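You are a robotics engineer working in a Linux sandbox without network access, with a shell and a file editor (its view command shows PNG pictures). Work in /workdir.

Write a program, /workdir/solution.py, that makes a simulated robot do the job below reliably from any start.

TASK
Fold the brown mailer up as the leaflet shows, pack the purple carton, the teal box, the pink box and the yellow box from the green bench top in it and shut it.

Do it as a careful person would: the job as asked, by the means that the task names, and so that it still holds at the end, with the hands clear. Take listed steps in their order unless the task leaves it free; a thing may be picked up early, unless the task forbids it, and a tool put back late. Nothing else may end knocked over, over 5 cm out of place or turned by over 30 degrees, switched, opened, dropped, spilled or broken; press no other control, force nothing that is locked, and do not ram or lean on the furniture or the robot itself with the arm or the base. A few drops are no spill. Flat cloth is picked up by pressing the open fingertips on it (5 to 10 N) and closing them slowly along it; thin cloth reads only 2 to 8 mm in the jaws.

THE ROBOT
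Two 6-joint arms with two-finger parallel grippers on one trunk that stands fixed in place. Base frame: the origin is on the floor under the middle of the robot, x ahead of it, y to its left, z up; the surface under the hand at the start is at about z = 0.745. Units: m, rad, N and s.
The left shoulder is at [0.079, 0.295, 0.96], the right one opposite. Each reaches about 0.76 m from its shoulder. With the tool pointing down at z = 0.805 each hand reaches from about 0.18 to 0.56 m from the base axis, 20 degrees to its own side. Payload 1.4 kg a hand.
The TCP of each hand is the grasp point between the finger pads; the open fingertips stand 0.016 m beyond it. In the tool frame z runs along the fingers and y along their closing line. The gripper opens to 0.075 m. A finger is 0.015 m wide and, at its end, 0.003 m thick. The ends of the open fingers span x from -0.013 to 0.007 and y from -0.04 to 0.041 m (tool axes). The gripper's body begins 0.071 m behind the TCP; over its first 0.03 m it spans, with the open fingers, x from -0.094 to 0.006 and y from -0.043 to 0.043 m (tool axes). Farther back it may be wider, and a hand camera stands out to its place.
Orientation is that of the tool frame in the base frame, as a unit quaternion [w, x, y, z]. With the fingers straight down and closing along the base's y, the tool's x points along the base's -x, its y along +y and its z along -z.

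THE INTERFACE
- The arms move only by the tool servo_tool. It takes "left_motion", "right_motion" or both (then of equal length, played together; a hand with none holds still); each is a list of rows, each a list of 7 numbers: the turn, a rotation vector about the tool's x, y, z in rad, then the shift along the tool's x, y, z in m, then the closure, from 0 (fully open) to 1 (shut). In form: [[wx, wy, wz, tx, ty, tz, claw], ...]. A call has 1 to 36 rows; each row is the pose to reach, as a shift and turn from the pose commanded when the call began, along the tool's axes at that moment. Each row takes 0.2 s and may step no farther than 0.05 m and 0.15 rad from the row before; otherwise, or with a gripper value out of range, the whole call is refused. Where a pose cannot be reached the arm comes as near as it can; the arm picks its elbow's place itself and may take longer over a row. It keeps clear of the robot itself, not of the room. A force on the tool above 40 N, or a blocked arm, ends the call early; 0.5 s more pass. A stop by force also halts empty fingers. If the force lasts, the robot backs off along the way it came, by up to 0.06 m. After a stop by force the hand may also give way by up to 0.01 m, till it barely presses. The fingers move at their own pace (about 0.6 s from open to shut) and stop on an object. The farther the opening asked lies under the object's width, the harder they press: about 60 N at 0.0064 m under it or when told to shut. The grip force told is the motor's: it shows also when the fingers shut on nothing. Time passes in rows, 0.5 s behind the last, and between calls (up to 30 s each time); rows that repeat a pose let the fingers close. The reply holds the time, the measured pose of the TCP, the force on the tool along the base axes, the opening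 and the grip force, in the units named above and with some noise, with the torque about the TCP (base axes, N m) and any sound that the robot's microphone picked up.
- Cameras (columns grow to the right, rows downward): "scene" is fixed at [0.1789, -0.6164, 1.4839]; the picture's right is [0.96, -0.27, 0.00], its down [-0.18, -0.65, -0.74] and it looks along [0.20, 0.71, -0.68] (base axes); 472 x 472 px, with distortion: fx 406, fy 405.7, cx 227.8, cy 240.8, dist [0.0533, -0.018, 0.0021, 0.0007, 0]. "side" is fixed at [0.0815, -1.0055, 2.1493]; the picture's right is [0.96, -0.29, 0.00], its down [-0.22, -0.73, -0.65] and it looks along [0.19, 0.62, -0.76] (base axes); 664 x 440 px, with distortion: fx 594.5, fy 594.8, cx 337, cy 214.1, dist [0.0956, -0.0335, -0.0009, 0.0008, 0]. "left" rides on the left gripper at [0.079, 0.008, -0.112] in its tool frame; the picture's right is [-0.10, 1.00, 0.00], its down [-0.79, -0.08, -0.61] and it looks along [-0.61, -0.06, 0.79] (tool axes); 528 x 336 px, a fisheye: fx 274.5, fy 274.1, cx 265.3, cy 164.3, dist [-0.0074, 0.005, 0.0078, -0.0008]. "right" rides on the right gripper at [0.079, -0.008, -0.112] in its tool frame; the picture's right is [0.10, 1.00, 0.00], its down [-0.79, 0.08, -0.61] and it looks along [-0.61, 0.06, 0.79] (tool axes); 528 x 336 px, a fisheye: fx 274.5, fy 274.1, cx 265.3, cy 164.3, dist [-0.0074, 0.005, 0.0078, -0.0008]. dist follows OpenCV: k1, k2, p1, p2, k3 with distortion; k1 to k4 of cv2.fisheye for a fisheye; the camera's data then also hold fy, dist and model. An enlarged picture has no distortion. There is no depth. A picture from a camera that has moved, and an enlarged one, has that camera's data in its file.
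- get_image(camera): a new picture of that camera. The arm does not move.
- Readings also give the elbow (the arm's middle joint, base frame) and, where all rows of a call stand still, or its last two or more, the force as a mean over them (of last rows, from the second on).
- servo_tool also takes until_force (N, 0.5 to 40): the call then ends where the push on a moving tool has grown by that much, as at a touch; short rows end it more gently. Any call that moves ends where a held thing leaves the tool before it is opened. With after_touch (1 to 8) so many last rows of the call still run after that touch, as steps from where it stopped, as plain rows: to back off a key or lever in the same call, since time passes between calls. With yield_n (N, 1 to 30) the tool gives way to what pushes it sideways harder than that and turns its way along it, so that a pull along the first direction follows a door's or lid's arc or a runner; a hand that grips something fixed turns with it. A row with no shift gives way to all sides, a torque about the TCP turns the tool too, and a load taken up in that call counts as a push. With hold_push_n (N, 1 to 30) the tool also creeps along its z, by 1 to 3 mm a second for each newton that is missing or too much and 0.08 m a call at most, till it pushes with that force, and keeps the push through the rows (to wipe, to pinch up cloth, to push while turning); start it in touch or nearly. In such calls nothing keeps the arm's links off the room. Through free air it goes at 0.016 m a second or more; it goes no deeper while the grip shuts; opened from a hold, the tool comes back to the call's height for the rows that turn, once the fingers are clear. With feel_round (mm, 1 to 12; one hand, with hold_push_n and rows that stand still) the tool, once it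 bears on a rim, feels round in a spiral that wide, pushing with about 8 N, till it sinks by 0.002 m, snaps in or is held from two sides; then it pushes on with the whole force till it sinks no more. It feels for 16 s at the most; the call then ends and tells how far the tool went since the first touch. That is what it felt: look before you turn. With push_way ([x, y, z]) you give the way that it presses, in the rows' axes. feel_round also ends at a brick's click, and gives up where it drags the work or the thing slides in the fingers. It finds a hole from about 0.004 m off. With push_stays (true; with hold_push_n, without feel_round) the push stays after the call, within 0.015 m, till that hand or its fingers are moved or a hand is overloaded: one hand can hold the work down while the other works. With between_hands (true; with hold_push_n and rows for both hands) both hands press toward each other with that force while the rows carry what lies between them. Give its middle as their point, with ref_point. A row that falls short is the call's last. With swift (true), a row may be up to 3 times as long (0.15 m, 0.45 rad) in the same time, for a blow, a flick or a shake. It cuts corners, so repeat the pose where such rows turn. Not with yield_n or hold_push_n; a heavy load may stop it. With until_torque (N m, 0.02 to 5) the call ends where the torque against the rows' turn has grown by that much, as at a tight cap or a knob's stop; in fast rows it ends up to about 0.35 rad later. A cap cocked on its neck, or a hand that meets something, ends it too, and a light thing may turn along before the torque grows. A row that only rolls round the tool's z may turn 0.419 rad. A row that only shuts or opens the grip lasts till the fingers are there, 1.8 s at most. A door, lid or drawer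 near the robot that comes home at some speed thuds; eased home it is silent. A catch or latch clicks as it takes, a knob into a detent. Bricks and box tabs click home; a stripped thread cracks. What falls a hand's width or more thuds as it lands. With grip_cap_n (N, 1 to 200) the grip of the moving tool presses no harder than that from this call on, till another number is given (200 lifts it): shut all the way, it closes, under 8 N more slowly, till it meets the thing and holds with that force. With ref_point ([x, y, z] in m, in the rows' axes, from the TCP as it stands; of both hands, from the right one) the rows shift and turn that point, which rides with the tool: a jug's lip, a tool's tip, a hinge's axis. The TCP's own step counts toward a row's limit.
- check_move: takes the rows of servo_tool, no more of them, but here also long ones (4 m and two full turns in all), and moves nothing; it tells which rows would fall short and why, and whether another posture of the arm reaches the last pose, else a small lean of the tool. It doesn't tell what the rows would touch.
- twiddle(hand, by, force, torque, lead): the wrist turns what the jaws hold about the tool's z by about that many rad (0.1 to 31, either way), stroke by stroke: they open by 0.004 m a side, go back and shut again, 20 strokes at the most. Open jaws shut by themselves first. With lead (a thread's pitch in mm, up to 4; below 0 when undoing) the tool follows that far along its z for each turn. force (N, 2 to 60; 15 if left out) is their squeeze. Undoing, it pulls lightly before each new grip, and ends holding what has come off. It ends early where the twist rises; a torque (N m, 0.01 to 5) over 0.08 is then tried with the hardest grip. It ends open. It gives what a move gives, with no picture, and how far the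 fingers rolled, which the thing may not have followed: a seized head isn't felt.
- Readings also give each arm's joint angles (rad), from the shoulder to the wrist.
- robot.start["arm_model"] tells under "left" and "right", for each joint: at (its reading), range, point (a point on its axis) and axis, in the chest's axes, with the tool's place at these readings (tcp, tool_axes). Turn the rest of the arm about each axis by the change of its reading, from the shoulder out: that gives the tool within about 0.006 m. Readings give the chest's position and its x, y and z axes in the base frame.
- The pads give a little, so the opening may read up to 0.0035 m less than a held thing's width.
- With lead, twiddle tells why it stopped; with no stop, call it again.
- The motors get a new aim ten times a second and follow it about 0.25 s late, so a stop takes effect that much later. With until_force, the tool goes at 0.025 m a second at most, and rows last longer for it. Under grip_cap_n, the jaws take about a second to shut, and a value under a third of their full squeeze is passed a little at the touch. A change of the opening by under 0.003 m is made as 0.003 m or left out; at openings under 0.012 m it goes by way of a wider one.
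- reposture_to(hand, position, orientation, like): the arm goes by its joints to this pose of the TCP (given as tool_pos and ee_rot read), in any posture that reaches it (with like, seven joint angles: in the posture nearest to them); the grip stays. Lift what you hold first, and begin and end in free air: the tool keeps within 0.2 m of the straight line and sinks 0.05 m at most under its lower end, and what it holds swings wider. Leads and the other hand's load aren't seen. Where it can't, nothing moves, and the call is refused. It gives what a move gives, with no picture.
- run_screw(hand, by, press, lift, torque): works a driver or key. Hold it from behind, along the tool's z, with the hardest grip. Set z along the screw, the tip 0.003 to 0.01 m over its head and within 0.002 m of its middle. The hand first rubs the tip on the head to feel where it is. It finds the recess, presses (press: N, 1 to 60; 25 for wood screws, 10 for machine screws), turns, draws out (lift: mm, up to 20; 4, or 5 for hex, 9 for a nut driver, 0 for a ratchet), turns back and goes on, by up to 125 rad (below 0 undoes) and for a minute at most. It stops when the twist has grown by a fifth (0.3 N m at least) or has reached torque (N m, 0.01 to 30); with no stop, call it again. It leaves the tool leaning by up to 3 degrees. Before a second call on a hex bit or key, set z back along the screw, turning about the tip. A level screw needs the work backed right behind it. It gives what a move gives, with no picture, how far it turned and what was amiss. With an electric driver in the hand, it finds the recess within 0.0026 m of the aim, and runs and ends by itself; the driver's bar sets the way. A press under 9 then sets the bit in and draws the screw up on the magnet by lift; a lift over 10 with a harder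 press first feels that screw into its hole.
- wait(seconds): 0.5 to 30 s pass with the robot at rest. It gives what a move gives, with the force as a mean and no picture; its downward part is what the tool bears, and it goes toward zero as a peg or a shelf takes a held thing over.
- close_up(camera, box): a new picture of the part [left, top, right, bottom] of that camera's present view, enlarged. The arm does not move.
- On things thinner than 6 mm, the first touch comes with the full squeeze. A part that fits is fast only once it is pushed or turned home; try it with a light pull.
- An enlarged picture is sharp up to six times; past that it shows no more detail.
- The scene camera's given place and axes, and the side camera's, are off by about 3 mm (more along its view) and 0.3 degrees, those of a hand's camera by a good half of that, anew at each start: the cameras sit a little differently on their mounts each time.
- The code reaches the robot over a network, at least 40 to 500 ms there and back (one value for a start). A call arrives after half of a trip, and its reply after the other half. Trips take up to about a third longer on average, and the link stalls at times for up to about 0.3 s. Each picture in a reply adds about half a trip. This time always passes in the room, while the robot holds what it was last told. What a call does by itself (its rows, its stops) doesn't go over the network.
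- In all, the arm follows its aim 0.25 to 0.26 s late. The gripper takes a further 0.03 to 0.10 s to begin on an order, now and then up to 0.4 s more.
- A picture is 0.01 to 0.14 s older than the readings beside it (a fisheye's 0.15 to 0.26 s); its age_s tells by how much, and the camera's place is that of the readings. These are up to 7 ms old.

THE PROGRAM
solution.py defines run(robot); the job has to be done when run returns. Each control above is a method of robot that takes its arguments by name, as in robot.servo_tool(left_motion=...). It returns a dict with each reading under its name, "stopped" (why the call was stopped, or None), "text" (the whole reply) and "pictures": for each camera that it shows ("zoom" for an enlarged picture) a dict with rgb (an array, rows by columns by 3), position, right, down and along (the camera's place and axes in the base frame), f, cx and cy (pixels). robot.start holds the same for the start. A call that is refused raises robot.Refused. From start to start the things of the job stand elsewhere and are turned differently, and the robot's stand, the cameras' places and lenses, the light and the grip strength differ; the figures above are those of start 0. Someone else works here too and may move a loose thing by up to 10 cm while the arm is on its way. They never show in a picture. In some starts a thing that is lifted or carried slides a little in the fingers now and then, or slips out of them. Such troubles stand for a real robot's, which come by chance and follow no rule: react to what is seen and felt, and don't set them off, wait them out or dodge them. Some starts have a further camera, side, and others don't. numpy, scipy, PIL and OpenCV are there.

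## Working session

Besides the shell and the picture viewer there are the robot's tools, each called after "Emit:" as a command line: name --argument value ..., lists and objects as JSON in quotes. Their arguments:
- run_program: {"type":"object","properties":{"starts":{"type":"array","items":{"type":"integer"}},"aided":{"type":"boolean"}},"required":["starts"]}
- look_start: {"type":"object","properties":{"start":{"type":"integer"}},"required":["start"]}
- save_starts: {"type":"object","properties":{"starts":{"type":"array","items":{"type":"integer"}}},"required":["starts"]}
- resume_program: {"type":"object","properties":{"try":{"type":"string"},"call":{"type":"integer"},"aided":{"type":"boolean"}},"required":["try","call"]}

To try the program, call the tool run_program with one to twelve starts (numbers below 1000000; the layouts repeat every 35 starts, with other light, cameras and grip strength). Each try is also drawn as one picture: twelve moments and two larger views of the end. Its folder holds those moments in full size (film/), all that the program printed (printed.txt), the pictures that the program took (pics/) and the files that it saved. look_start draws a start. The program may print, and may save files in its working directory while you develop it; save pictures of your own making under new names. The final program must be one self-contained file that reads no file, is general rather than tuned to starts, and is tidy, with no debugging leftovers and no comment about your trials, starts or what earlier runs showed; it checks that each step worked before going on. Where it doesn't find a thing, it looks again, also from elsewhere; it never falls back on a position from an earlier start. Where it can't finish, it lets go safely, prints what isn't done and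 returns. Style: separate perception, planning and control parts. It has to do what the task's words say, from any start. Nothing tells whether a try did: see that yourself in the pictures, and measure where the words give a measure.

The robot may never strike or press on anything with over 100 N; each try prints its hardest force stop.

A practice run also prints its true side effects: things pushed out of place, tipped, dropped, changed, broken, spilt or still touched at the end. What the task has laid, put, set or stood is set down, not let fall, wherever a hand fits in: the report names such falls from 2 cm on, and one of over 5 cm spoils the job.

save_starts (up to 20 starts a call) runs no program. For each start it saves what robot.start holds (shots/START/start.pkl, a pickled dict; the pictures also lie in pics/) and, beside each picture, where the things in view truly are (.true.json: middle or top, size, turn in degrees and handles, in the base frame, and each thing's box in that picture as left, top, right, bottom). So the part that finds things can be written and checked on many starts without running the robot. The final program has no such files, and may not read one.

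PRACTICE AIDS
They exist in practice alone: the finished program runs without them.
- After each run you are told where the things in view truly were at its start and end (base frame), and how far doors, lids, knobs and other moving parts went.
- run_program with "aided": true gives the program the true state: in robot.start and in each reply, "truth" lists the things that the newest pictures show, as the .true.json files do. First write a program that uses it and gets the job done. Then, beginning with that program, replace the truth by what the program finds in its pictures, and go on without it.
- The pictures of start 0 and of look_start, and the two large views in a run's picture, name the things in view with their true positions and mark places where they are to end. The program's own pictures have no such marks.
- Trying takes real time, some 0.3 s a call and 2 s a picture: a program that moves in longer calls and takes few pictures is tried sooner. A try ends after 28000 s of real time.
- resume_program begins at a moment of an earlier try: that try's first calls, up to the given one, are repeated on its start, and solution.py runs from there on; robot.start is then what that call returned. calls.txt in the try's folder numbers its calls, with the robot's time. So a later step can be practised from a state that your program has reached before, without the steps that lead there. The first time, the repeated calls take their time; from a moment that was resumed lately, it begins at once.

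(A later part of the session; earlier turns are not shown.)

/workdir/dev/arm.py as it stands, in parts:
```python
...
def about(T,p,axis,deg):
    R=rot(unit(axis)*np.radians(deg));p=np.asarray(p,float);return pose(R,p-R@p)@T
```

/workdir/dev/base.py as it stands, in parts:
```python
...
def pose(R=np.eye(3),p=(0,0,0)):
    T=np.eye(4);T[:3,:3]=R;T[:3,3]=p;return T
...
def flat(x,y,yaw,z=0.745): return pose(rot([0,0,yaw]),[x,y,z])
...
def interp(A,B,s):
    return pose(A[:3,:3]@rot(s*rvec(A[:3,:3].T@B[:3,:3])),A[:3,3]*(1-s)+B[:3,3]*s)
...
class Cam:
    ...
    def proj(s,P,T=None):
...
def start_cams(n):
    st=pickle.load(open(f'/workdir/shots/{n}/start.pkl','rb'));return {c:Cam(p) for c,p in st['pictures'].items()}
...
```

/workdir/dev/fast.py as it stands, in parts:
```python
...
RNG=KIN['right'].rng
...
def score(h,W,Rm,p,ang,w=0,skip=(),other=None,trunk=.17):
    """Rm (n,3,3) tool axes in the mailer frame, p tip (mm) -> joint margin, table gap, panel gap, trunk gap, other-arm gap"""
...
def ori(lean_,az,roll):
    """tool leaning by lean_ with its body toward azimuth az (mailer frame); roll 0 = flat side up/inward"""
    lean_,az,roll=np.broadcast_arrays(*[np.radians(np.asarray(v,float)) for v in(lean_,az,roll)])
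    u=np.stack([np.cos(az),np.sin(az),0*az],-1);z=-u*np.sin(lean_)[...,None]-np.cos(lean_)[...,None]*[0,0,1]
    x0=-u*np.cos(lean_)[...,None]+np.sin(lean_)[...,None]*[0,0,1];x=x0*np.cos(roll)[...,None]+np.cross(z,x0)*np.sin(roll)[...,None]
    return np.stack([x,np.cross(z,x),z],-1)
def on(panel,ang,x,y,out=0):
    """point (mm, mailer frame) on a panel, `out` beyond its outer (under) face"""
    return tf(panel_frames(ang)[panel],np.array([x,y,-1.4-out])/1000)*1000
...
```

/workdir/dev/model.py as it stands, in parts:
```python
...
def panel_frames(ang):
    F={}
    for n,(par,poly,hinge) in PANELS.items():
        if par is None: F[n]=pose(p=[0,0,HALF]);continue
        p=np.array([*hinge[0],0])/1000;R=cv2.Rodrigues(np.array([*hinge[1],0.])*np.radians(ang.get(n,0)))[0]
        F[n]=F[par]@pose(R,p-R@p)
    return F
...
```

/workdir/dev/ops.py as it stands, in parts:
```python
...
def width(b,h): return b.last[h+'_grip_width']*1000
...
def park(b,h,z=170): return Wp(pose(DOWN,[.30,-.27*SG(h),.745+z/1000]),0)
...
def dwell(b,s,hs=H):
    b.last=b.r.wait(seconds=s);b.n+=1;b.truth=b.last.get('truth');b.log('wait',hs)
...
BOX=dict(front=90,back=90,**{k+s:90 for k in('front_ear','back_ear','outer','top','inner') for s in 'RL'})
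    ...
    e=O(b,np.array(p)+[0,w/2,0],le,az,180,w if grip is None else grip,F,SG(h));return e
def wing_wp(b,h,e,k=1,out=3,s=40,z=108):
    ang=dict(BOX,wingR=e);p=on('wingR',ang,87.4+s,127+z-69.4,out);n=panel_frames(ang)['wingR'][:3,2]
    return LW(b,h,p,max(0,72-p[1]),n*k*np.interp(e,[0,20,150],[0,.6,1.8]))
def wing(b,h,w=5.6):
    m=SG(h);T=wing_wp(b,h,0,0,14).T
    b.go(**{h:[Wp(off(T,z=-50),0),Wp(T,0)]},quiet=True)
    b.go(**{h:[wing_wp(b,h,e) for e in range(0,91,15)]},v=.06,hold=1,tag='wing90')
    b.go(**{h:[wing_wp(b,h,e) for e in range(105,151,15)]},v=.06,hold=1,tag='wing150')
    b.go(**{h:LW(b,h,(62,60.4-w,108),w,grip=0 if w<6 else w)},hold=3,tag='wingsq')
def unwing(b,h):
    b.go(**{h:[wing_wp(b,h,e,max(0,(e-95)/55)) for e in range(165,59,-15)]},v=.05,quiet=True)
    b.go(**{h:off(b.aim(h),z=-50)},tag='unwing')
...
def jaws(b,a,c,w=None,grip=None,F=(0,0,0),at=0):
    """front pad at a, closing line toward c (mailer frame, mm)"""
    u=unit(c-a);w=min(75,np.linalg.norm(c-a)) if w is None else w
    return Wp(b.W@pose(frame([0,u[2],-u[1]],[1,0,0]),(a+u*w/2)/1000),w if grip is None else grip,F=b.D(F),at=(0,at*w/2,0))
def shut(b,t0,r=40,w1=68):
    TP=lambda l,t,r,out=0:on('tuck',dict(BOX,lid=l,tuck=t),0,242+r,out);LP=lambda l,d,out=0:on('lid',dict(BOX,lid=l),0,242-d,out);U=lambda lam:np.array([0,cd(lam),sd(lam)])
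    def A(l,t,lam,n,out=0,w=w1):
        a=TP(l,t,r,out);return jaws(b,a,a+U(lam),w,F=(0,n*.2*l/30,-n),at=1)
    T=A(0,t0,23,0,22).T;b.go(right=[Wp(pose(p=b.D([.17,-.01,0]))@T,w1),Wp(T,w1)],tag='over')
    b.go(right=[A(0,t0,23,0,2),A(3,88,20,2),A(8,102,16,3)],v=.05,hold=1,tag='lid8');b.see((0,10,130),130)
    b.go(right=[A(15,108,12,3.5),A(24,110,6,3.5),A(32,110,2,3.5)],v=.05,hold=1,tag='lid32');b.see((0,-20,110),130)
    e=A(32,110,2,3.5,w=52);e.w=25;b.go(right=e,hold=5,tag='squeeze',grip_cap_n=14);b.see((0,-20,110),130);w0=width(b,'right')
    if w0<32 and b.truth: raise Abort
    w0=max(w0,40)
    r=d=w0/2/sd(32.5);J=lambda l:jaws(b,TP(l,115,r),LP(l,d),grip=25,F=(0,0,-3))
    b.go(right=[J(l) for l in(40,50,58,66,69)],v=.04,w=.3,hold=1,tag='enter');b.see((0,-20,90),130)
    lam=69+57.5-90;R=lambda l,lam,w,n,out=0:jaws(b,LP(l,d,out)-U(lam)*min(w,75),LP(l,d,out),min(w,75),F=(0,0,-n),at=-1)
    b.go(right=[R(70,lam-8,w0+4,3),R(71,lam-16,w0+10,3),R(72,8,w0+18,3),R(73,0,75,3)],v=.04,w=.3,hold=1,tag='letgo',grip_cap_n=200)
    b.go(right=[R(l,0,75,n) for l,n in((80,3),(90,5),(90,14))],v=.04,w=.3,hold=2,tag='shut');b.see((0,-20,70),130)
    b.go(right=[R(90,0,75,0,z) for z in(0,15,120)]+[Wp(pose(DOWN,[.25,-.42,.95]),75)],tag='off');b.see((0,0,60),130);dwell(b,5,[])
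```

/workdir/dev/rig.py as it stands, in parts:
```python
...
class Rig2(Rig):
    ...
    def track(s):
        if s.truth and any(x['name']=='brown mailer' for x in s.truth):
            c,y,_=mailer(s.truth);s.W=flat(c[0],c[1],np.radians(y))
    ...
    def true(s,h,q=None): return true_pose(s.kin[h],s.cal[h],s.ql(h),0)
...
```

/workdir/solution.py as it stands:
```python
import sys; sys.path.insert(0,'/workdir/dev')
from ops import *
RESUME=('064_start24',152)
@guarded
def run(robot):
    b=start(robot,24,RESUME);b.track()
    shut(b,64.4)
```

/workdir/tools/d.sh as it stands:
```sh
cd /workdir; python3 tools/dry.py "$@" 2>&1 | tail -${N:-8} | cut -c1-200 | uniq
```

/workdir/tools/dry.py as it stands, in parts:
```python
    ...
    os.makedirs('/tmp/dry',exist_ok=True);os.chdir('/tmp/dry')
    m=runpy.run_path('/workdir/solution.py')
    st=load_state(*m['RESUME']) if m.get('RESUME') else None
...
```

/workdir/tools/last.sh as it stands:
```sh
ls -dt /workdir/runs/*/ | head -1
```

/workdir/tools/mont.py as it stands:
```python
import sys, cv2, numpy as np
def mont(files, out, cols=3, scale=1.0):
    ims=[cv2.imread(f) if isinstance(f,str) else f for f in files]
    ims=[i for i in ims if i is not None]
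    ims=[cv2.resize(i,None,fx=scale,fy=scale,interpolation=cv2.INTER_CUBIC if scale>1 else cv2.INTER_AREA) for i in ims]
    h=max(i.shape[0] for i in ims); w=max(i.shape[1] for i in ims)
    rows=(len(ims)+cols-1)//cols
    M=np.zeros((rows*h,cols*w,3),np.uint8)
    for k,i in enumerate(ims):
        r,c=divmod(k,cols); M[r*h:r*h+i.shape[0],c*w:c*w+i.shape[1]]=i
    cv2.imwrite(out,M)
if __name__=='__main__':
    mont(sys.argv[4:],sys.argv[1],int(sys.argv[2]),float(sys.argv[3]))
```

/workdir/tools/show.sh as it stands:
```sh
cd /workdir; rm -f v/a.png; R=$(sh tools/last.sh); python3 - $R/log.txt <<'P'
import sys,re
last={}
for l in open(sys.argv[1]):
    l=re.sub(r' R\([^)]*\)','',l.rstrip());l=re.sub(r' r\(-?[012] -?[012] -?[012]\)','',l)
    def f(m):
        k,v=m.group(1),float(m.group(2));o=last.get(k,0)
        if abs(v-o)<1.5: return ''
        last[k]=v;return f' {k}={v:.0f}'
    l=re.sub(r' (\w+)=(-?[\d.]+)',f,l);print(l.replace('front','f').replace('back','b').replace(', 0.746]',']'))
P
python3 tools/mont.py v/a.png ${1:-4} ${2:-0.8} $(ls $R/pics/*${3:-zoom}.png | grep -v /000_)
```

View /workdir/v/a.png

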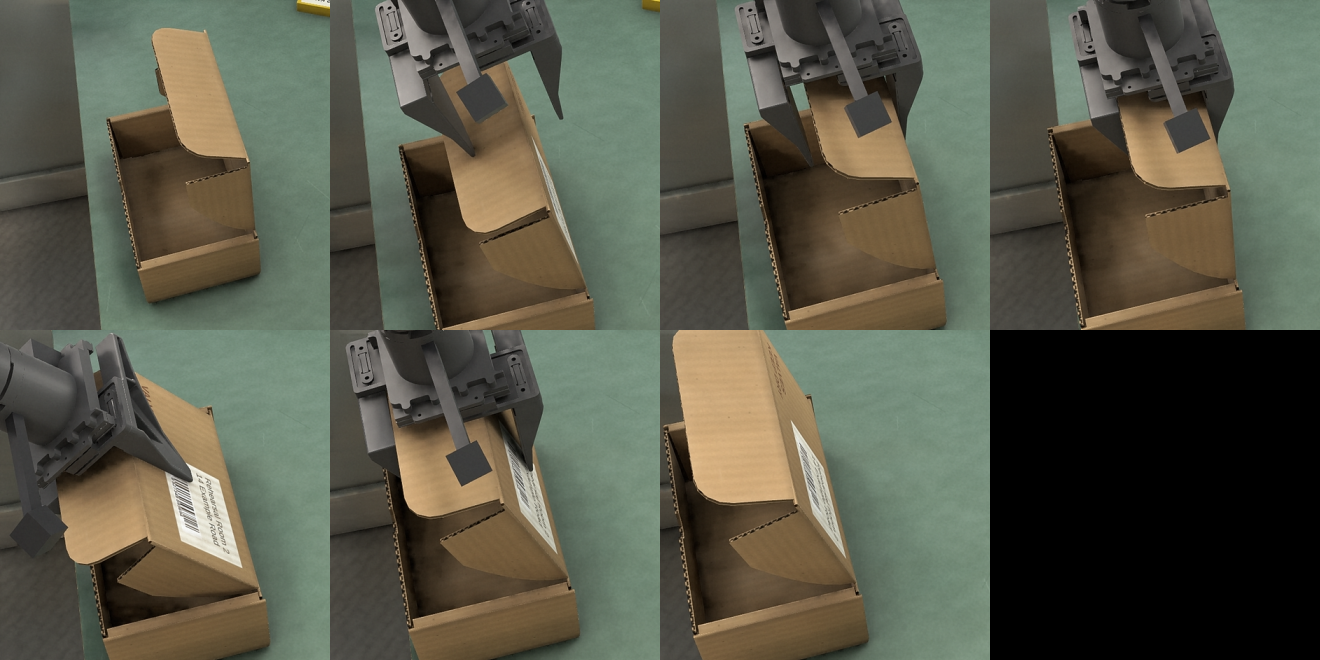

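```bash
cd /workdir; cat > /tmp/a.py <<'E'
import sys; sys.path.insert(0,'/workdir/dev')
from ops import *
for X,Y,yaw in((.38,0,-90),(.42,0,-90),(.40,0,-105),(.40,0,-75),(.40,-.06,-90),(.40,.06,-90)):
  W=flat(X,Y,np.radians(yaw));print('box',X,Y,yaw)
  for roll in(180,0):
   for le in(45,55,68,80):
    T0=pose(ori(le,180,roll),np.array([-64,57,118])/1000);o=[]
    for l in(0,20,35,50,65):
        T=about(T0,[0,.059,.0694],[1,0,0],l);m,tab,gap,tr,og,q,_,_=score('left',W,T[None,:3,:3],T[:3,3]*1000,{});qq=q[0];j=np.argmin(np.minimum(qq-RNG[:,0]-[0,0,.45,0,0,0],RNG[:,1]-qq))
        o.append(f'{m[0]:5.2f}j{j+1}/{tab[0]:.0f}')
    if roll==180 or le>60: print(' ',roll,le,*o)
E
python3 /tmp/a.py
```

```text
box 0.38 0 -90
  180 45  0.81j5/125  0.87j3/120  0.58j3/110  0.36j3/96 -0.00j4/66
  180 55  0.63j5/98  0.75j5/94  0.55j3/88  0.35j3/79 -0.09j4/61
  180 68  0.40j5/63  0.49j5/61  0.55j3/59  0.34j4/56 -0.14j4/53
  180 80  0.21j5/32  0.26j5/32  0.30j5/34  0.17j4/36 -0.17j4/40
  0 68  0.14j6/63  0.18j6/45  0.22j6/34  0.28j6/25  0.09j4/19
  0 80 -0.15j6/40 -0.03j6/24  0.07j6/15  0.18j6/10  0.09j4/10
box 0.42 0 -90
  180 45  0.80j5/125  0.92j6/120  0.74j3/110  0.51j3/96  0.14j4/66
  180 55  0.62j5/98  0.73j5/94  0.71j3/88  0.51j3/79  0.07j4/61
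  180 68  0.39j5/63  0.47j5/61  0.53j5/59  0.48j4/56  0.04j4/53
  180 80  0.20j5/32  0.25j5/32  0.28j5/34  0.31j5/36  0.01j4/40
  0 68  0.17j6/63  0.20j6/45  0.24j6/34  0.30j6/25  0.25j4/19
  0 80 -0.11j6/40  0.00j6/24  0.09j6/15  0.20j6/10  0.25j4/10
box 0.4 0 -105
  180 45  0.48j4/125  0.62j6/120  0.61j6/110  0.59j3/96  0.27j4/66
  180 55  0.49j4/98  0.54j6/94  0.54j6/88  0.53j6/79  0.32j4/61
  180 68  0.35j5/63  0.34j5/61  0.33j5/59  0.32j5/56  0.31j5/53
  180 80  0.09j6/32  0.01j6/32 -0.03j6/34 -0.03j6/36  0.05j6/40
  0 68  0.36j5/63  0.33j5/45  0.30j5/34  0.27j5/25  0.25j5/19
  0 80  0.11j4/40  0.14j5/24  0.11j5/15  0.08j5/10  0.05j5/10
box 0.4 0 -75
  180 45  0.92j5/125  0.76j3/120  0.54j3/110  0.37j3/96  0.05j4/66
  180 55  0.76j5/98  0.66j3/94  0.45j3/88  0.31j3/79 -0.15j4/61
  180 68  0.57j5/63  0.55j3/61  0.40j3/59  0.09j4/56 -0.32j4/53
  180 80  0.43j5/32  0.36j4/32  0.12j4/34 -0.16j4/36 -0.42j4/40
  0 68 -0.35j6/63 -0.20j6/45 -0.07j6/34  0.05j4/25 -0.22j4/19
  0 80 -0.68j6/40 -0.41j6/24 -0.22j6/15 -0.09j4/10 -0.23j4/10
box 0.4 -0.06 -90
  180 45  0.85j5/125  1.04j5/120  0.78j3/110  0.57j3/96  0.19j4/66
  180 55  0.68j5/98  0.84j5/94  0.72j3/88  0.55j3/79  0.08j4/61
  180 68  0.48j5/63  0.60j5/61  0.69j5/59  0.37j4/56 -0.01j4/53
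  180 80  0.31j5/32  0.39j5/32  0.43j4/34  0.17j4/36 -0.08j4/40
  0 68 -0.15j6/63 -0.05j6/45  0.05j6/34  0.16j6/25  0.13j4/19
  0 80 -0.52j6/40 -0.29j6/24 -0.12j6/15  0.04j6/10  0.11j4/10
box 0.4 0.06 -90
  180 45  0.76j6/125  0.77j6/120  0.59j3/110  0.34j3/96 -0.00j4/66
  180 55  0.59j5/98  0.64j5/94  0.59j3/88  0.37j3/79 -0.01j4/61
  180 68  0.35j5/63  0.38j5/61  0.40j5/59  0.42j5/56  0.05j4/53
  180 80  0.14j5/32  0.14j5/32  0.15j5/34  0.15j5/36  0.15j5/40
  0 68  0.35j5/63  0.34j5/45  0.33j5/34  0.33j5/25  0.32j5/19
  0 80  0.14j5/40  0.13j5/24  0.12j5/15  0.12j5/10  0.11j5/10
```

```bash
cd /workdir; python3 - <<'E'
s=open('dev/ops.py').read()
s=s[:s.index('def shut(')]
s=s.replace("s=40,z=108","s=40,z=122").replace("(62,60.4-w,108)","(65,60.4-w,122)")
s+='''def lidW(W,l): return about(W,tf(W,[0,.059,.0694]),W[:3,0],l)
def shut(b,t0,A,r=44,w1=68,l1=42,x=12):
    W=b.W;Gl=inv(W)@A
    b.go(left=[Wp(lidW(W,l)@Gl,0,F=(0,0,-6)) for l in np.linspace(6,l1,6)],v=.05,w=.3,hold=1,tag='tilt');b.see((0,-20,110),130);b.track()
    TP=lambda l,t,r,out=0:on('tuck',dict(BOX,lid=l,tuck=t),x,242+r,out);LP=lambda l,d,out=0:on('lid',dict(BOX,lid=l),x,242-d,out);U=lambda lam:np.array([0,cd(lam),sd(lam)])
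    def A(t,n,out=0):
        a=TP(l1,t,r,out);return jaws(b,a,a+U(7),np.interp(t,[80,105],[w1,58]),F=n*panel_frames(dict(BOX,lid=l1,tuck=t))['tuck'][:3,2],at=1)
    T=A(t0,0,22).T;b.go(right=[Wp(pose(p=b.D([.17,0,.03]))@T,w1),Wp(T,w1)],tag='over')
    b.go(right=[A(t0,0,2),A(80,1.2),A(92,2.2),A(105,3)],v=.05,hold=1,tag='t105');b.see((0,-20,110),130)
    e=A(105,0);e=Wp(e.T,25,F=(0,0,-3));b.go(right=e,hold=5,tag='squeeze',grip_cap_n=14);w0=width(b,'right')
    if w0<32 and b.truth: raise Abort
    w0=max(w0,40);W1=b.W;b.W=lidW(W,l1)
    b.go(left=[wing_wp(b,'left',e,max(0,(e-100)/50),s=26) for e in range(165,74,-15)],v=.05,quiet=True,grip_cap_n=14);b.go(left=[off(b.aim('left'),z=-70),park(b,'left',150)],tag='unwing');b.W=W1;b.see((0,-20,110),130);b.track()
    r=d=w0/2/sd(32.5);J=lambda l:jaws(b,TP(l,115,r),LP(l,d),grip=25,F=(0,0,-2.5))
    b.go(right=[J(l) for l in(46,52,58,66,69)],v=.04,w=.3,hold=1,tag='enter');b.see((0,-20,90),130)
    lam=69+57.5-90;R=lambda l,lam,w,n,out=0:jaws(b,LP(l,d,out)-U(lam)*min(w,75),LP(l,d,out),min(w,75),F=(0,0,-n),at=-1)
    b.go(right=[R(70,lam-8,w0+4,3),R(71,lam-16,w0+10,3),R(72,8,w0+18,3),R(73,0,75,3)],v=.04,w=.3,hold=1,tag='letgo',grip_cap_n=200)
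    b.go(right=[R(l,0,75,n) for l,n in((80,3),(90,5),(90,14))],v=.04,w=.3,hold=2,tag='shut');b.see((0,-20,70),130)
    b.go(right=[R(90,0,75,0,z) for z in(0,15,120)]+[Wp(pose(DOWN,[.25,-.42,.95]),75)],tag='off');b.see((0,0,60),130);dwell(b,5,[])
'''
open('dev/ops.py','w').write(s)
s=open('runs/064_start24/solution.py').read()
s=s[:s.index("    b.go(left=Wp(A,0),quiet=True)")].replace(";b.see((0,30,130),170)","").replace("flat(.38,0","flat(.39,0")
s+="    unwing(b,'right');b.go(right=park(b,'right',200),quiet=True);b.track()\n    shut(b,b.ang().get('tuck_flap',65),A)\n"
open('solution.py','w').write(s)
E
N=14 sh tools/d.sh 24
```

```text
!! arms t105 -2
!! arms squeeze -2
!! arms  -3
#163 wait  click
```

```bash
cd /workdir; sed -i 's/l1=42,x=12/l1=42,x=30/' dev/ops.py; N=14 sh tools/d.sh 24
```

```text
#163 wait  click
```

Emit:
resume_program --try "058_start24" --call 124 --aided true

```text
start 24: the program ran to its end; ended at 608 s after 40 calls; force stops 0; side effects: none; picture: runs/067_start24/film.png
truly, at the start (base frame, m): brown mailer middle [0.458, -0.006, 0.746], turned -87.0 degrees; purple carton middle [0.341, -0.218, 0.759], turned -82.0 degrees; brown mailer inside top [0.462, -0.006, 0.748], turned -87.0 degrees; teal box middle [0.63, -0.205, 0.753], turned -29.0 degrees; pink box middle [0.526, 0.39, 0.753], turned -1.0 degrees; yellow box middle [0.625, 0.235, 0.753], turned 108.0 degrees; brown mailer right front ear middle [0.373, -0.132, 0.746], turned to -0.0 degrees (shut 90.0, open 0.0); brown mailer front wall middle [0.366, -0.011, 0.746], turned to 0.0 degrees (shut 90.0, open 0.0); brown mailer right outer wall middle [0.465, -0.139, 0.746], turned to -0.0 degrees (shut 90.0, open 0.0); brown mailer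 right wall top middle [0.467, -0.176, 0.746], turned to 0.0 degrees (shut 90.0, open 0.0); brown mailer left front ear middle [0.36, 0.11, 0.746], turned to -0.0 degrees (shut 90.0, open 0.0); brown mailer right inner wall middle [0.469, -0.213, 0.746], turned to 0.0 degrees (shut 90.0, open 0.0); brown mailer left outer wall middle [0.451, 0.126, 0.746], turned to -0.0 degrees (shut 90.0, open 0.0); brown mailer right back ear middle [0.556, -0.123, 0.746], turned to 0.0 degrees (shut 90.0, open 0.0); brown mailer back wall middle [0.551, -0.001, 0.746], turned to -0.0 degrees (shut 90.0, open 0.0); brown mailer left inner wall middle [0.447, 0.2, 0.746], turned to 0.0 degrees (shut 90.0, open 0.0)
truly, at the end (base frame, m): brown mailer middle [0.375, -0.003, 0.746], turned -86.0 degrees; purple carton middle [0.29, -0.232, 0.759], turned -87.0 degrees; brown mailer inside top [0.379, -0.003, 0.748], turned -86.0 degrees; teal box middle [0.63, -0.205, 0.753], turned -29.0 degrees; pink box middle [0.526, 0.39, 0.753], turned -1.0 degrees; yellow box middle [0.617, 0.301, 0.753], turned 62.0 degrees; brown mailer left wall top middle [0.369, 0.092, 0.815], turned to 81.2 degrees (shut 90.0, open 0.0); brown mailer left front ear middle [0.336, 0.09, 0.78], turned to 89.5 degrees (shut 90.0, open 0.0); brown mailer left outer wall middle [0.369, 0.095, 0.781], turned to 89.7 degrees (shut 90.0, open 0.0); brown mailer left inner wall middle [0.369, 0.088, 0.782], turned to 98.1 degrees (shut 90.0, open 0.0); brown mailer left lid wing middle [0.371, 0.078, 0.788], turned to 103.2 degrees (shut 90.0, open 0.0); brown mailer lid middle [0.375, -0.003, 0.812], turned to 91.2 degrees (shut 90.0, open 0.0); brown mailer front wall middle [0.316, -0.007, 0.78], turned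 to 89.2 degrees (shut 90.0, open 0.0); brown mailer tuck flap middle [0.319, -0.007, 0.779], turned to 88.5 degrees (shut 90.0, open 0.0); brown mailer back wall middle [0.433, 0.001, 0.781], turned to 91.1 degrees (shut 90.0, open 0.0); brown mailer right wall top middle [0.381, -0.098, 0.815], turned to 78.3 degrees (shut 90.0, open 0.0)
truly, parts that move: brown mailer right front ear turns from 90 (shut) to 0 (open) degrees: -0 at the start, -0 to 90 on the way, 89.5 at the end; brown mailer front wall turns from 90 (shut) to 0 (open) degrees: 0 at the start, 0 to 89.5 on the way, 89.2 at the end; brown mailer right outer wall turns from 90 (shut) to 0 (open) degrees: -0 at the start, -0 to 90.3 on the way, 89.7 at the end; brown mailer right wall top turns from 90 (shut) to 0 (open) degrees: 0 at the start, 0 to 79.7 on the way, 78.3 at the end; brown mailer left front ear turns from 90 (shut) to 0 (open) degrees: -0 at the start, -0 to 89.5 on the way, 89.5 at the end; brown mailer right inner wall turns from 90 (shut) to 0 (open) degrees: 0 at the start, 0 to 101 on the way, 100.9 at the end; brown mailer left outer wall turns from 90 (shut) to 0 (open) degrees: -0 at the start, -0 to 89.7 on the way, 89.7 at the end; brown mailer right back ear turns from 90 (shut) to 0 (open) degrees: 0 at the start, 0 to 0 on the way, 0 at the end
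```

```bash
cd /workdir; sh tools/show.sh 3 .8 | tail -22
```

```text
#136 push 90 x1.1 r(-15 11 179) e(5 0 -10) F(0.2 -1.3 -1.6) w0.0 | [0.387, 0.0, 0.747] -87.0 0 tuck_flap=96
#137 push 125 x-0.8 r(-13 12 165) e(7 -5 5) F(-1.5 3.9 -5.4) w0.0 | [0.387, 0.0, 0.747] -87.0 0 tuck_flap=112
#138 push 125 x1.3 r(-12 13 165) e(8 -4 4) F(-1.2 4.5 -6.2) w0.0 | [0.387, 0.0, 0.747] -87.0 0
#140 tuckoff r(154 26 238) e(4 1 4) F(-0.6 0.2 -0.7) w0.0 | [0.387, 0.0, 0.747] -87.0 0 tuck_flap=62
#142 wing90 r(96 51 120) e(4 6 -2) F(-2.9 -0.3 -0.8) w53.2 | [0.384, 0.003, 0.747] -89.0 0 Rlid_wing=71
#143 wing150 r(59 57 119) e(4 4 -3) F(-1.5 1.0 0.8) w36.7 | [0.386, 0.002, 0.747] -88.0 0 Rlid_wing=149
#144 wingsq r(60 56 120) e(-5 -2 -2) F(3.0 -0.9 2.2) w5.5 | [0.386, 0.001] -87.0 0 Rlid_wing=172
#146 unwing r(158 53 140) e(0 4 -0) F(0.5 -1.7 0.6) w45.5 | [0.386, 0.001, 0.747] -87.0 0 Rlid_wing=93
#148 tilt l(-58 17 109) e(1 -8 -1) F(2.4 2.7 -8.5) w5.7 | [0.385, 0.002] -87.0 0 b=91 lid=41
#150 over r(30 -34 168) e(0 -1 -3) F(0.2 -0.2 0.8) w68.0 | [0.385, 0.002] -87.0 0
!! arms t105 3
#151 t105 r(32 -11 123) e(2 4 0) F(-0.3 1.9 -0.4) w58.1 | [0.386, 0.002, 0.747] -87.0 0 tuck_flap=104
!! arms squeeze 3
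#153 squeeze r(28 -9 119) e(-2 6 -3) F(0.4 -1.7 -0.4) w41.4 | [0.388, 0.003] -87.0 0 lid=43 tuck_flap=118
!! arms  5
#155 unwing l(-272 18 212) e(1 2 -5) F(-0.1 0.0 1.0) w0.0 | [0.385, 0.002] -86.0 0 Llid_wing=161 lid=45 tuck_flap=141
#157 enter r(33 -24 109) e(0 0 0) F(0.4 -1.0 0.8) w24.9 | [0.376, -0.002] -86.0 0 Llid_wing=164 lid=54 tuck_flap=144
stopped in row 5 (right hand): the held thing left the tool; the commanded pose is now the measured one
#159 letgo r(30 -48 92) e(-0 3 -2) F(-0.0 -1.0 -2.6) w75.0 | [0.378, -0.001] -86.0 0 Llid_wing=103 lid=69 tuck_flap=104
#160 shut r(27 -58 66) e(-3 -3 -4) F(0.9 -2.3 -12.8) w75.0 | [0.375, -0.003] -86.0 0 lid=91 tuck_flap=89
#162 off r(412 -168 203) e(0 -4 -2) F(-0.7 0.7 3.3) w75.0 | [0.375, -0.003] -86.0 0
#164 wait | [0.375, -0.003] -86.0 0 Lf_ear=90
```

View /workdir/v/a.png

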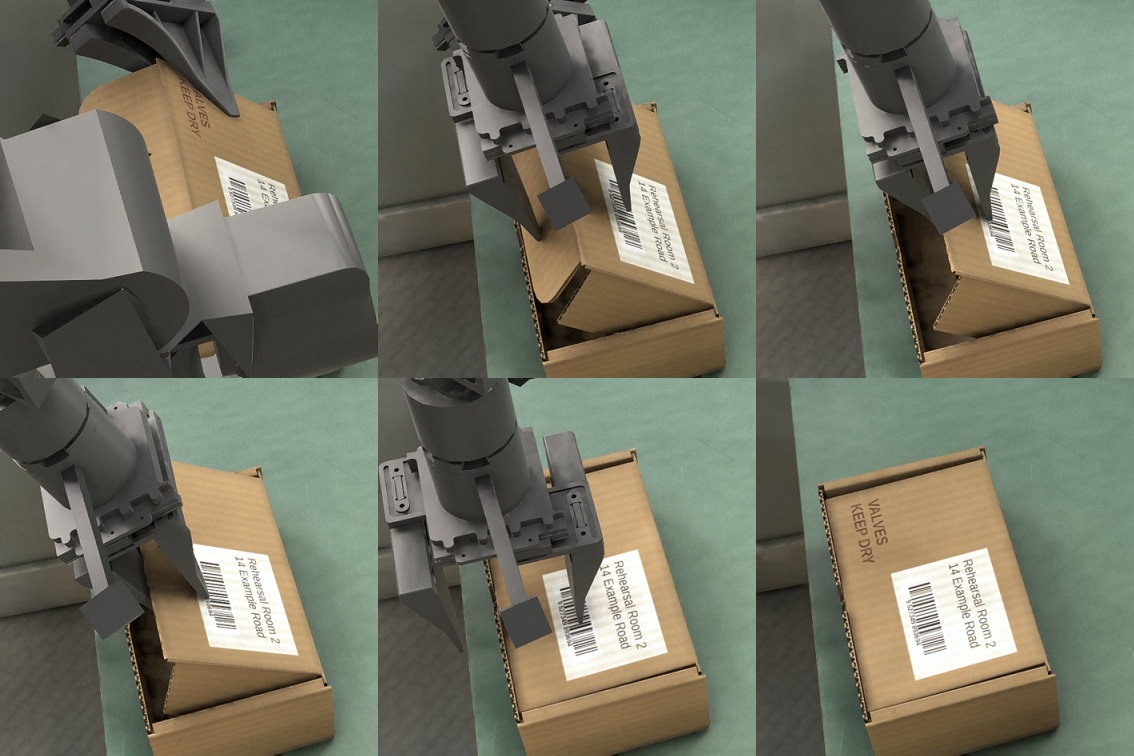

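```bash
cd /workdir; mkdir -p keep; cp dev/ops.py keep/ops_067.py; cat > /tmp/a.py <<'E'
import sys; sys.path.insert(0,'/workdir/dev')
from ops import *
xs=np.arange(1.0,.1,-.004);ys=np.arange(.72,-.62,-.004);P=np.stack(np.broadcast_arrays(xs[:,None],ys[None],.745),-1).reshape(-1,3)
ims=[];cp=[]
for n in range(35):
    c=start_cams(n);cp.append([*c['scene'].T[:3,3],c['scene'].f,'side' in c]);cam=c['scene']
    u=cam.proj(P).reshape(len(xs),len(ys),2).astype(np.float32);im=cv2.remap(cam.rgb[:,:,::-1],u[...,0],u[...,1],cv2.INTER_LINEAR)
    px=lambda p:(int((.72-p[1])/.004),int((1-p[0])/.004))
    for W,col in((flat(.43,.04,np.radians(-73)),(0,0,255)),(flat(.385,0,np.radians(-90)),(255,255,0))):
        for k,(Q,_) in OUT.items():
            if col[0] and k[:3] in('lid','tuc','win'): continue
            for p in tf(W,Q)[::2]: im[px(p)[::-1]]=col
    cv2.putText(im,str(n),(3,20),0,.7,(255,255,255),2);ims.append(im)
print(np.round(np.min(cp,0),2),np.round(np.max(cp,0),2),np.mean(cp,0))
cv2.imwrite('v/a.png',np.vstack([np.hstack(ims[i*5:i*5+5]) for i in range(7)]))
E
python3 /tmp/a.py
```

```text
[ -0.76  -2.09   1.36 375.2    1.  ] [  0.85   0.49   2.22 643.4    1.  ] [  0.3636  -0.5249   1.5925 474.9371   1.    ]
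```

View /workdir/v/a.png

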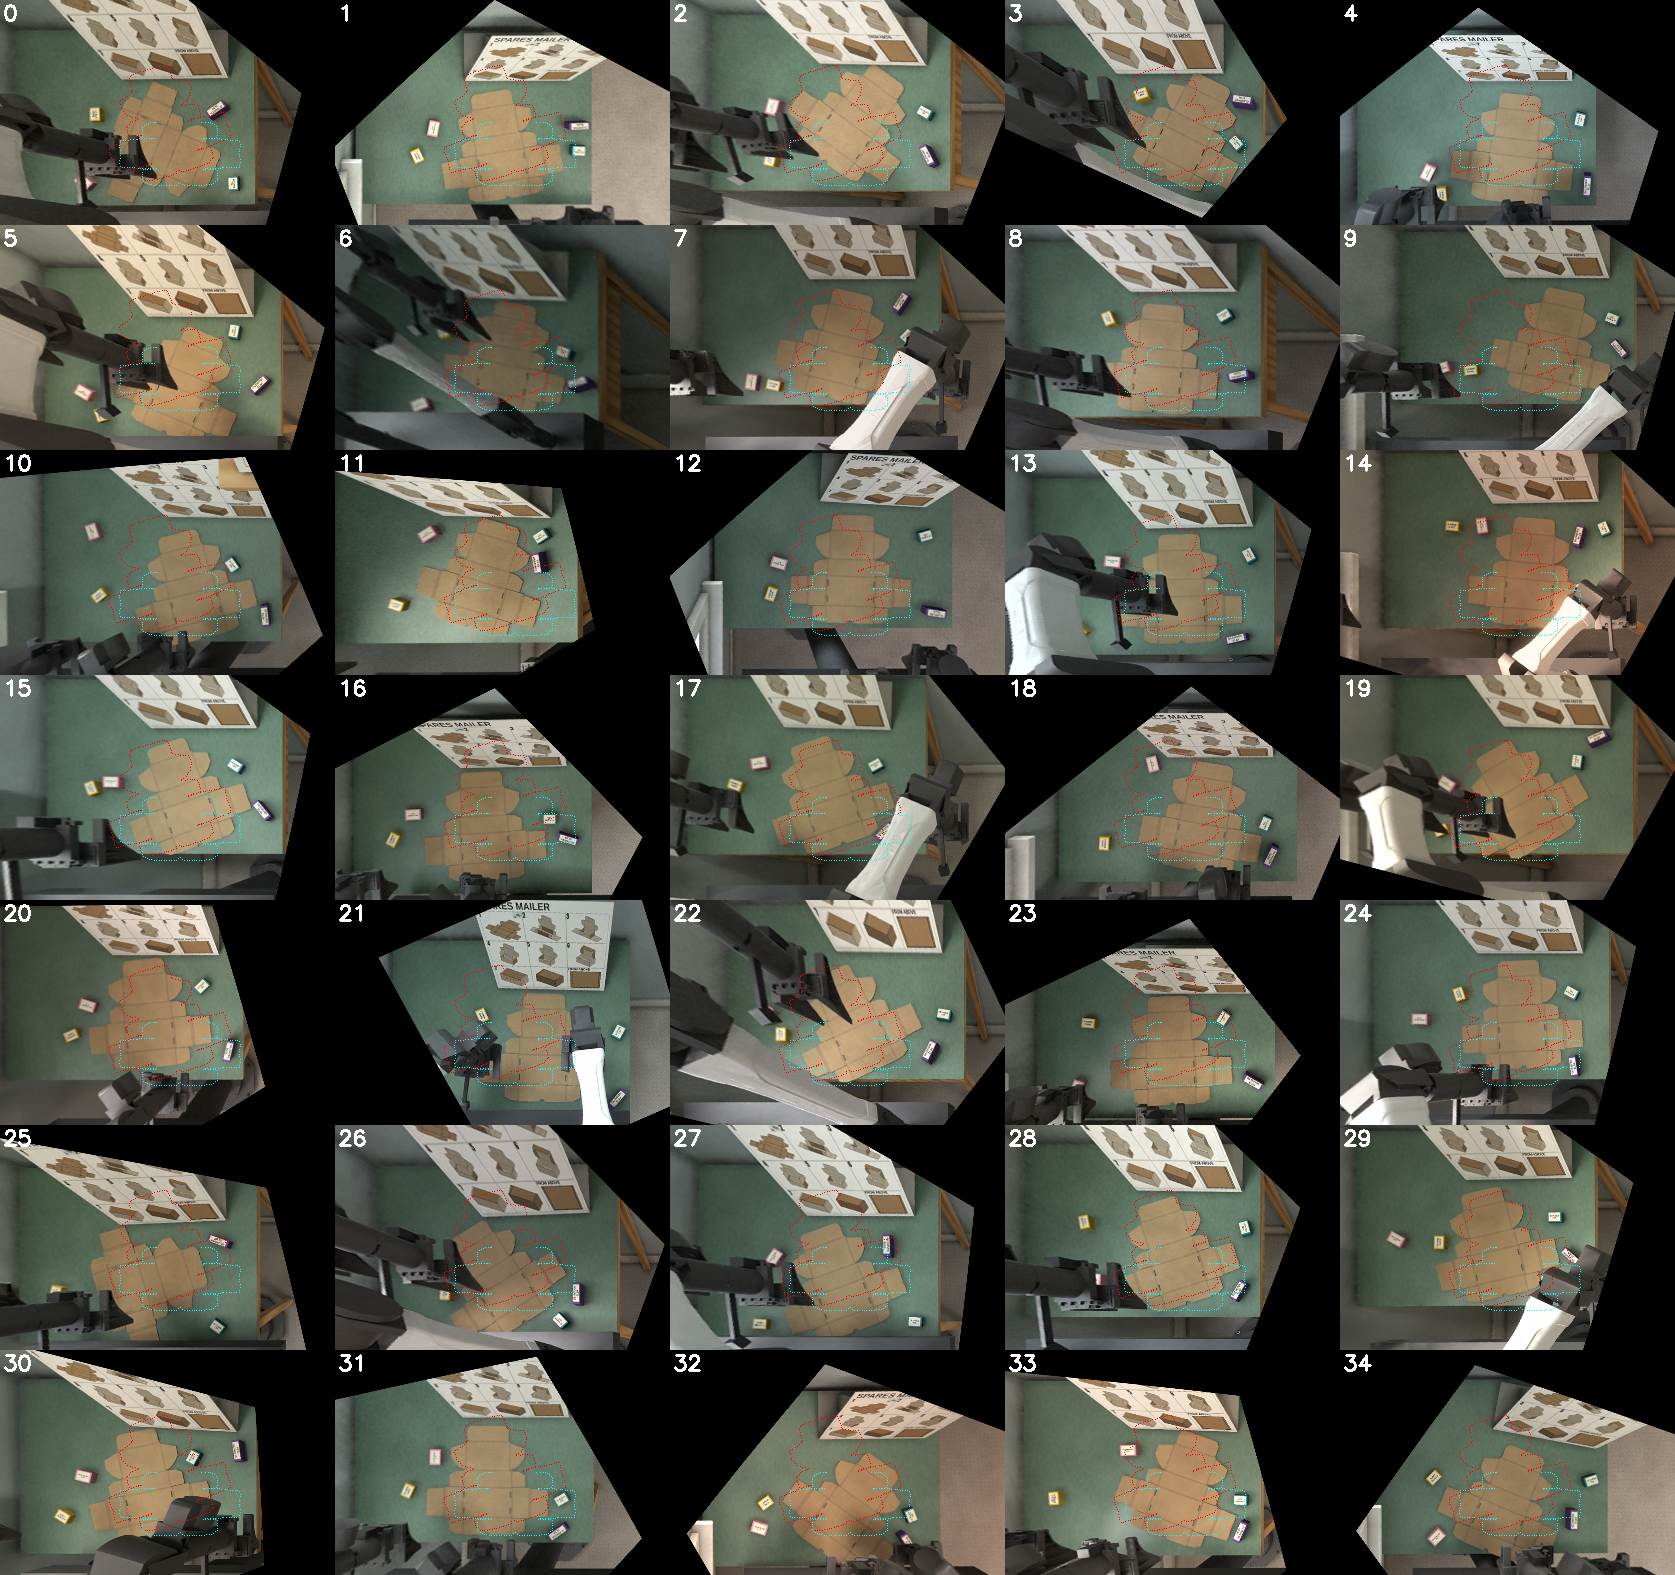

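```bash
cd /workdir; for r in 042 043 047 048 049 050 058; do echo "== $r"; tail -n +4 runs/${r}_start24/solution.py | grep -v '^@guarded\|^def run' | cut -c1-420 | head -24 | sed '/^def lid/,$d'; done; python3 - <<'E'
import json
t=json.load(open('/workdir/shots/5/pics/000_scene.true.json'));print([x['name'] for x in t['things'] if 'mailer' not in x['name']],[k for k in t if k!='things'])
E
```

```text
== 042
    b=start(robot,24,RESUME);b.W=flat(.43,.038,np.radians(-73))
    b.go(right=park(b,'right'),quiet=True)
    popup(b,'left',(-55,-59),(-55,-127),'front',10,-1,top=33,key='front',N=16,cap=12)
    P,o=(-25,32),(20,150,90);press(b,'left',P,o,20)
    def hold(F):
        e=O(b,(*P,1),*o);return Wp(e.T,0,F=np.array([-.6*F[0],-.6*F[1],-20]))
    def A(t,f,s=12):
        k=max(0,56-t);ang=dict(front=t);return K(b,'front',ang,48,-127+s*cd(k),(25,-85,90),f,out=3+s*sd(k))
    b.go(right=[O(b,(48,-140,z),25,-85,90) for z in(90,30)],quiet=True);b.go(right=O(b,(48,-138,8),25,-85,90),v=.05,hold=1,tag='pre')
    f=lambda t:np.interp(t,[12,30,90,143],[0,3.5,5,6])
    x=push(b,'right',lambda t,x:A(t,f(t)+x*min(1,(t-12)/20)),[12,40,75,110,143],hold);b.see((0,0,30),150)
    P_=[A(t,max(0,(6+x)*(t-88)/55)) for t in(135,125,115,105,95,85,70)];b.go(right=P_,left=[hold(p.wr[:3]) for p in P_],v=.04,hold=1,tag='back')
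    b.go(right=[O(b,(70,-110,120),20,-60,90),park(b,'right')],quiet=True);lift(b,'left',P,o);b.see((0,0,30),200)
== 043
    b=start(robot,24,RESUME)
    P,o=(-25,32),(20,150,90);x=-1.3
    def hold(F):
        e=O(b,(*P,1),*o);return Wp(e.T,0,F=np.array([-.6*F[0],-.6*F[1],-20]))
    def A(t,f,s=12):
        k=max(0,56-t);ang=dict(front=t);return K(b,'front',ang,48,-127+s*cd(k),(25,-85,90),f,out=3+s*sd(k))
    for i in range(2):
        b.last=robot.wait(seconds=12);b.n+=1;b.truth=b.last.get('truth');b.log('wait',['right'])
    P_=[A(t,max(0,(6+x)*(t-88)/55)) for t in(135,125,115,105,95,85,70)];b.go(right=P_,left=[hold(p.wr[:3]) for p in P_],v=.04,hold=1,tag='back')
    b.go(right=[O(b,(70,-110,120),20,-60,90)],quiet=True);lift(b,'left',P,o);b.go(left=park(b,'left'),quiet=True)
    a=b.ang().get('front',80);g=wall_grip(a)
    if g[0,0]<0: g=wall_grip(a,side=-1)
    b.go(right=[Wp(off(b.W@g,z=-z),40) for z in(50,30,0)],hold=1,tag='over');b.go(right=Wp(b.W@g,0),hold=4,tag='grip');b.track()
    W1=flat(.40,.04,np.radians(-70));b.go(right=Wp(tilted(W1,dz=2)@g,0),v=.06,hold=1,tag='move')
    for p in(8,16): b.go(right=Wp(tilted(W1,pitch=p,dz=1)@g,0),w=.3,hold=1,tag=f'pitch{p}')
    b.see((0,60,30),260)
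    b.go(right=Wp(tilted(W1,dz=1)@g,0),w=.3,hold=1,tag='flat')
    b.go(right=Wp(tilted(W1,roll=6)@g,0),w=.3,hold=1,tag='roll');b.see((0,60,30),260)
    b.go(right=Wp(tilted(W1)@g,0),w=.3,hold=1,tag='flat')
== 047
    b=start(robot,24,RESUME);Wf=lambda y,x=.40:flat(x,.04,np.radians(y));b.W=W=Wf(-48);al=24;be=29
    g=wall_grip(83.5,side=-1);g2=wall_grip(78,side=-1);E=lambda th:eg(th,be,118,108);T=propped(W,al)@E(0)
    b.go(right=[Wp(tilted(W,dz=3)@g,0),Wp(propped(W,al)@g2,0)],w=.5,v=.1,hold=1,tag='prop')
    b.go(left=[Wp(propped(W,al)@eg(0,be_,x,y),60) for be_,x,y in((20,185,95),(be,118,108))],hold=1,tag='at');b.see((-100,100,100),130)
    b.go(left=Wp(T,0),hold=4,tag='grip')
    if width(b,'left')>8 and b.truth: b.see((-100,100,100),130,'side');return
    G=propped(W,al)@g2;b.go(right=[Wp(G,40),Wp(G,40),Wp(off(G,z=-50),40),park(b,'right',200)],tag='free');b.see((0,50,60),250)
    def A(t,k=1):
        y,x,a=table(t,[(0,-48,.40,al),(30,-60,.40,al*.5),(60,-75,.41,0),(100,-88,.42,0),(140,-88,.42,0)]);Wt=Wf(y,x);M=k*(.03+.002*t)
        return Wp(propped(Wt,a)@E(t),0,F=(0,0,-M/.118),M=Wt[:3,0]*M*.6)
    t0=0
    for t in(30,60,100,138):
        b.go(left=[A(s) for s in np.linspace(t0,t,5)[1:]],v=.08,w=.5,hold=1,tag=f't{t}');t0=t
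    b.track();b.see((0,0,60),220);dwell(b,20,['left'])
    T=[Wp(Wf(-88,.42)@E(t),0,F=(0,0,-1-2*(t-85)/55)) for t in(125,110,95,85)];b.go(left=T,w=.4,hold=1,tag='back')
    T=T[-1].T;b.go(left=[Wp(T,30),Wp(T,30),Wp(off(T,z=-60),30),park(b,'left')],tag='off');b.track();b.see((0,20,60),220)
== 048
    b=start(robot,24,RESUME);Wf=lambda y,x=.40:flat(x,.04,np.radians(y));be=29;E=lambda th:eg(th,be,118,108)
    for i in range(4): dwell(b,30,['left'])
    T=[Wp(Wf(-88,.42)@E(t),0,F=(0,0,-1-2*(t-85)/55)) for t in(125,110,95,85)];b.go(left=T,w=.4,hold=1,tag='back')
    T=T[-1].T;b.go(left=[Wp(T,30),Wp(T,30),Wp(off(T,z=-60),30),park(b,'left')],right=Wp(pose(DOWN,[.25,-.42,.95]),0),tag='off');b.track();b.see((0,20,60),220);b.log('')
    for i in range(2): dwell(b,30,[])
== 049
    b=start(robot,24,RESUME);b.W=flat(.418,.034,np.radians(-88))
    take(b,'right',76,to=flat(.385,0,-np.pi/2))
    ear(b,'left','front',90);ear(b,'left','back',76);b.see((-60,0,40),130,'side');b.track()
    G=handle('right');b.go(right=[Wp(b.W@G,0),Wp(tilted(b.W,roll=7)@G,0)],left=[SW(b,'left',(275,-10,z),60,0) for z in(90,14)],tag='roll')
    b.go(left=SW(b,'left',(215,-10,14),60,0),v=.08,hold=1,tag='under')
    b.go(right=[Wp(b.W@G,0),Wp(b.W@G,0,F=(0,0,-14))],left=side(b,'left',18,6),v=.05,hold=1,tag='flat');b.track()
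    for P in([(30,14),(45,22)],[(60,30),(75,38),(90,48)],[(90,c) for c in(60,75,90)],[(90,c) for c in(105,120,135)],[(90,c) for c in(150,165,176)]):
        b.go(left=[side(b,'left',*p) for p in P],v=.06,hold=1,tag=str(P[-1]))
        if P[-1][1] in(90,135): b.see((-90,0,60),110,'side')
    T=side(b,'left',90,176,0).T;b.go(left=Wp(T,0),hold=4,tag='squeeze')
    b.go(left=[Wp(T,25),Wp(T,25),Wp(off(T,z=-60),25),park(b,'left')],tag='off');b.see((-60,0,40),130,'side')
== 050
    b=start(robot,24,RESUME)
    ear(b,'left','back',69);b.go(left=park(b,'left'),quiet=True);drop(b,'right',None)
    take(b,'left',b.ang().get('front',85))
    ear(b,'right','front',90);ear(b,'right','back',b.ang().get('back',66));b.go(right=park(b,'right'),quiet=True);drop(b,'left',None);b.see((0,0,40),150)
    A=b.ang();g=b.W@ear_grip('left',A.get('back',66),A.get('Lback_ear',80))
    b.go(left=[Wp(off(g,z=-z),40) for z in(70,0)],hold=1,quiet=True);b.go(left=Wp(g,0),hold=3,tag='eargrip');b.track()
    G=ear_grip('left',90,88);b.go(left=Wp(b.W@G,0,F=(0,0,-4)),v=.05,hold=1,tag='upright');b.track()
    roll_side(b,'right',G,240,8,(135,));b.see((60,0,40),130)
== 058
    b=start(robot,24,RESUME);b.W=flat(.402,-.012,np.radians(-84))
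    lock(b,'right')
    g=SW(b,'right',(94.7,-10,45),0,20).T;b.go(right=Wp(g,24),hold=1,quiet=True);b.go(right=Wp(g,0),hold=3,tag='regrip');b.track();G=inv(b.W)@b.tip('right')
    T=b.aim('left');b.go(left=[Wp(T,0),Wp(T,30),Wp(T,30),Wp(off(T,z=-80),30),park(b,'left')],tag='free')
    b.W=flat(.40,0,np.radians(-93));b.go(right=[Wp(tilted(b.W,dz=2)@G,0)],v=.08,tag='move')
    roll_side(b,'left',G,99,10)
    T=b.aim('left');b.go(left=[Wp(off(T,z=-60),24),park(b,'left')],quiet=True)
    b.W=flat(.37,0,np.radians(-90));b.go(right=[Wp(b.aim('right'),0),Wp(tilted(b.W,dz=2)@G,0),Wp(b.W@G,0,F=(0,0,-3))],v=.08,hold=1,tag='move');drop(b,'right',G)
    for h in H:
        m=SG(h);P=lambda z,n=0:O(b,(94.7,-5,z),20,-60,150,0,(0,0,-n),m)
        b.go(**{h:[P(120),P(85)]},quiet=True);b.go(**{h:[P(70),P(70,5),P(70,22)]},v=.05,hold=2,tag='top');b.go(**{h:[P(70,2),P(120),park(b,h)]},tag='up')
    b.go(right=Wp(pose(DOWN,[.25,-.42,.95]),0),quiet=True);b.see((0,0,100),190);b.track()
    lid(b)
['purple carton', 'teal box', 'pink box', 'yellow box'] ['time_s']
```

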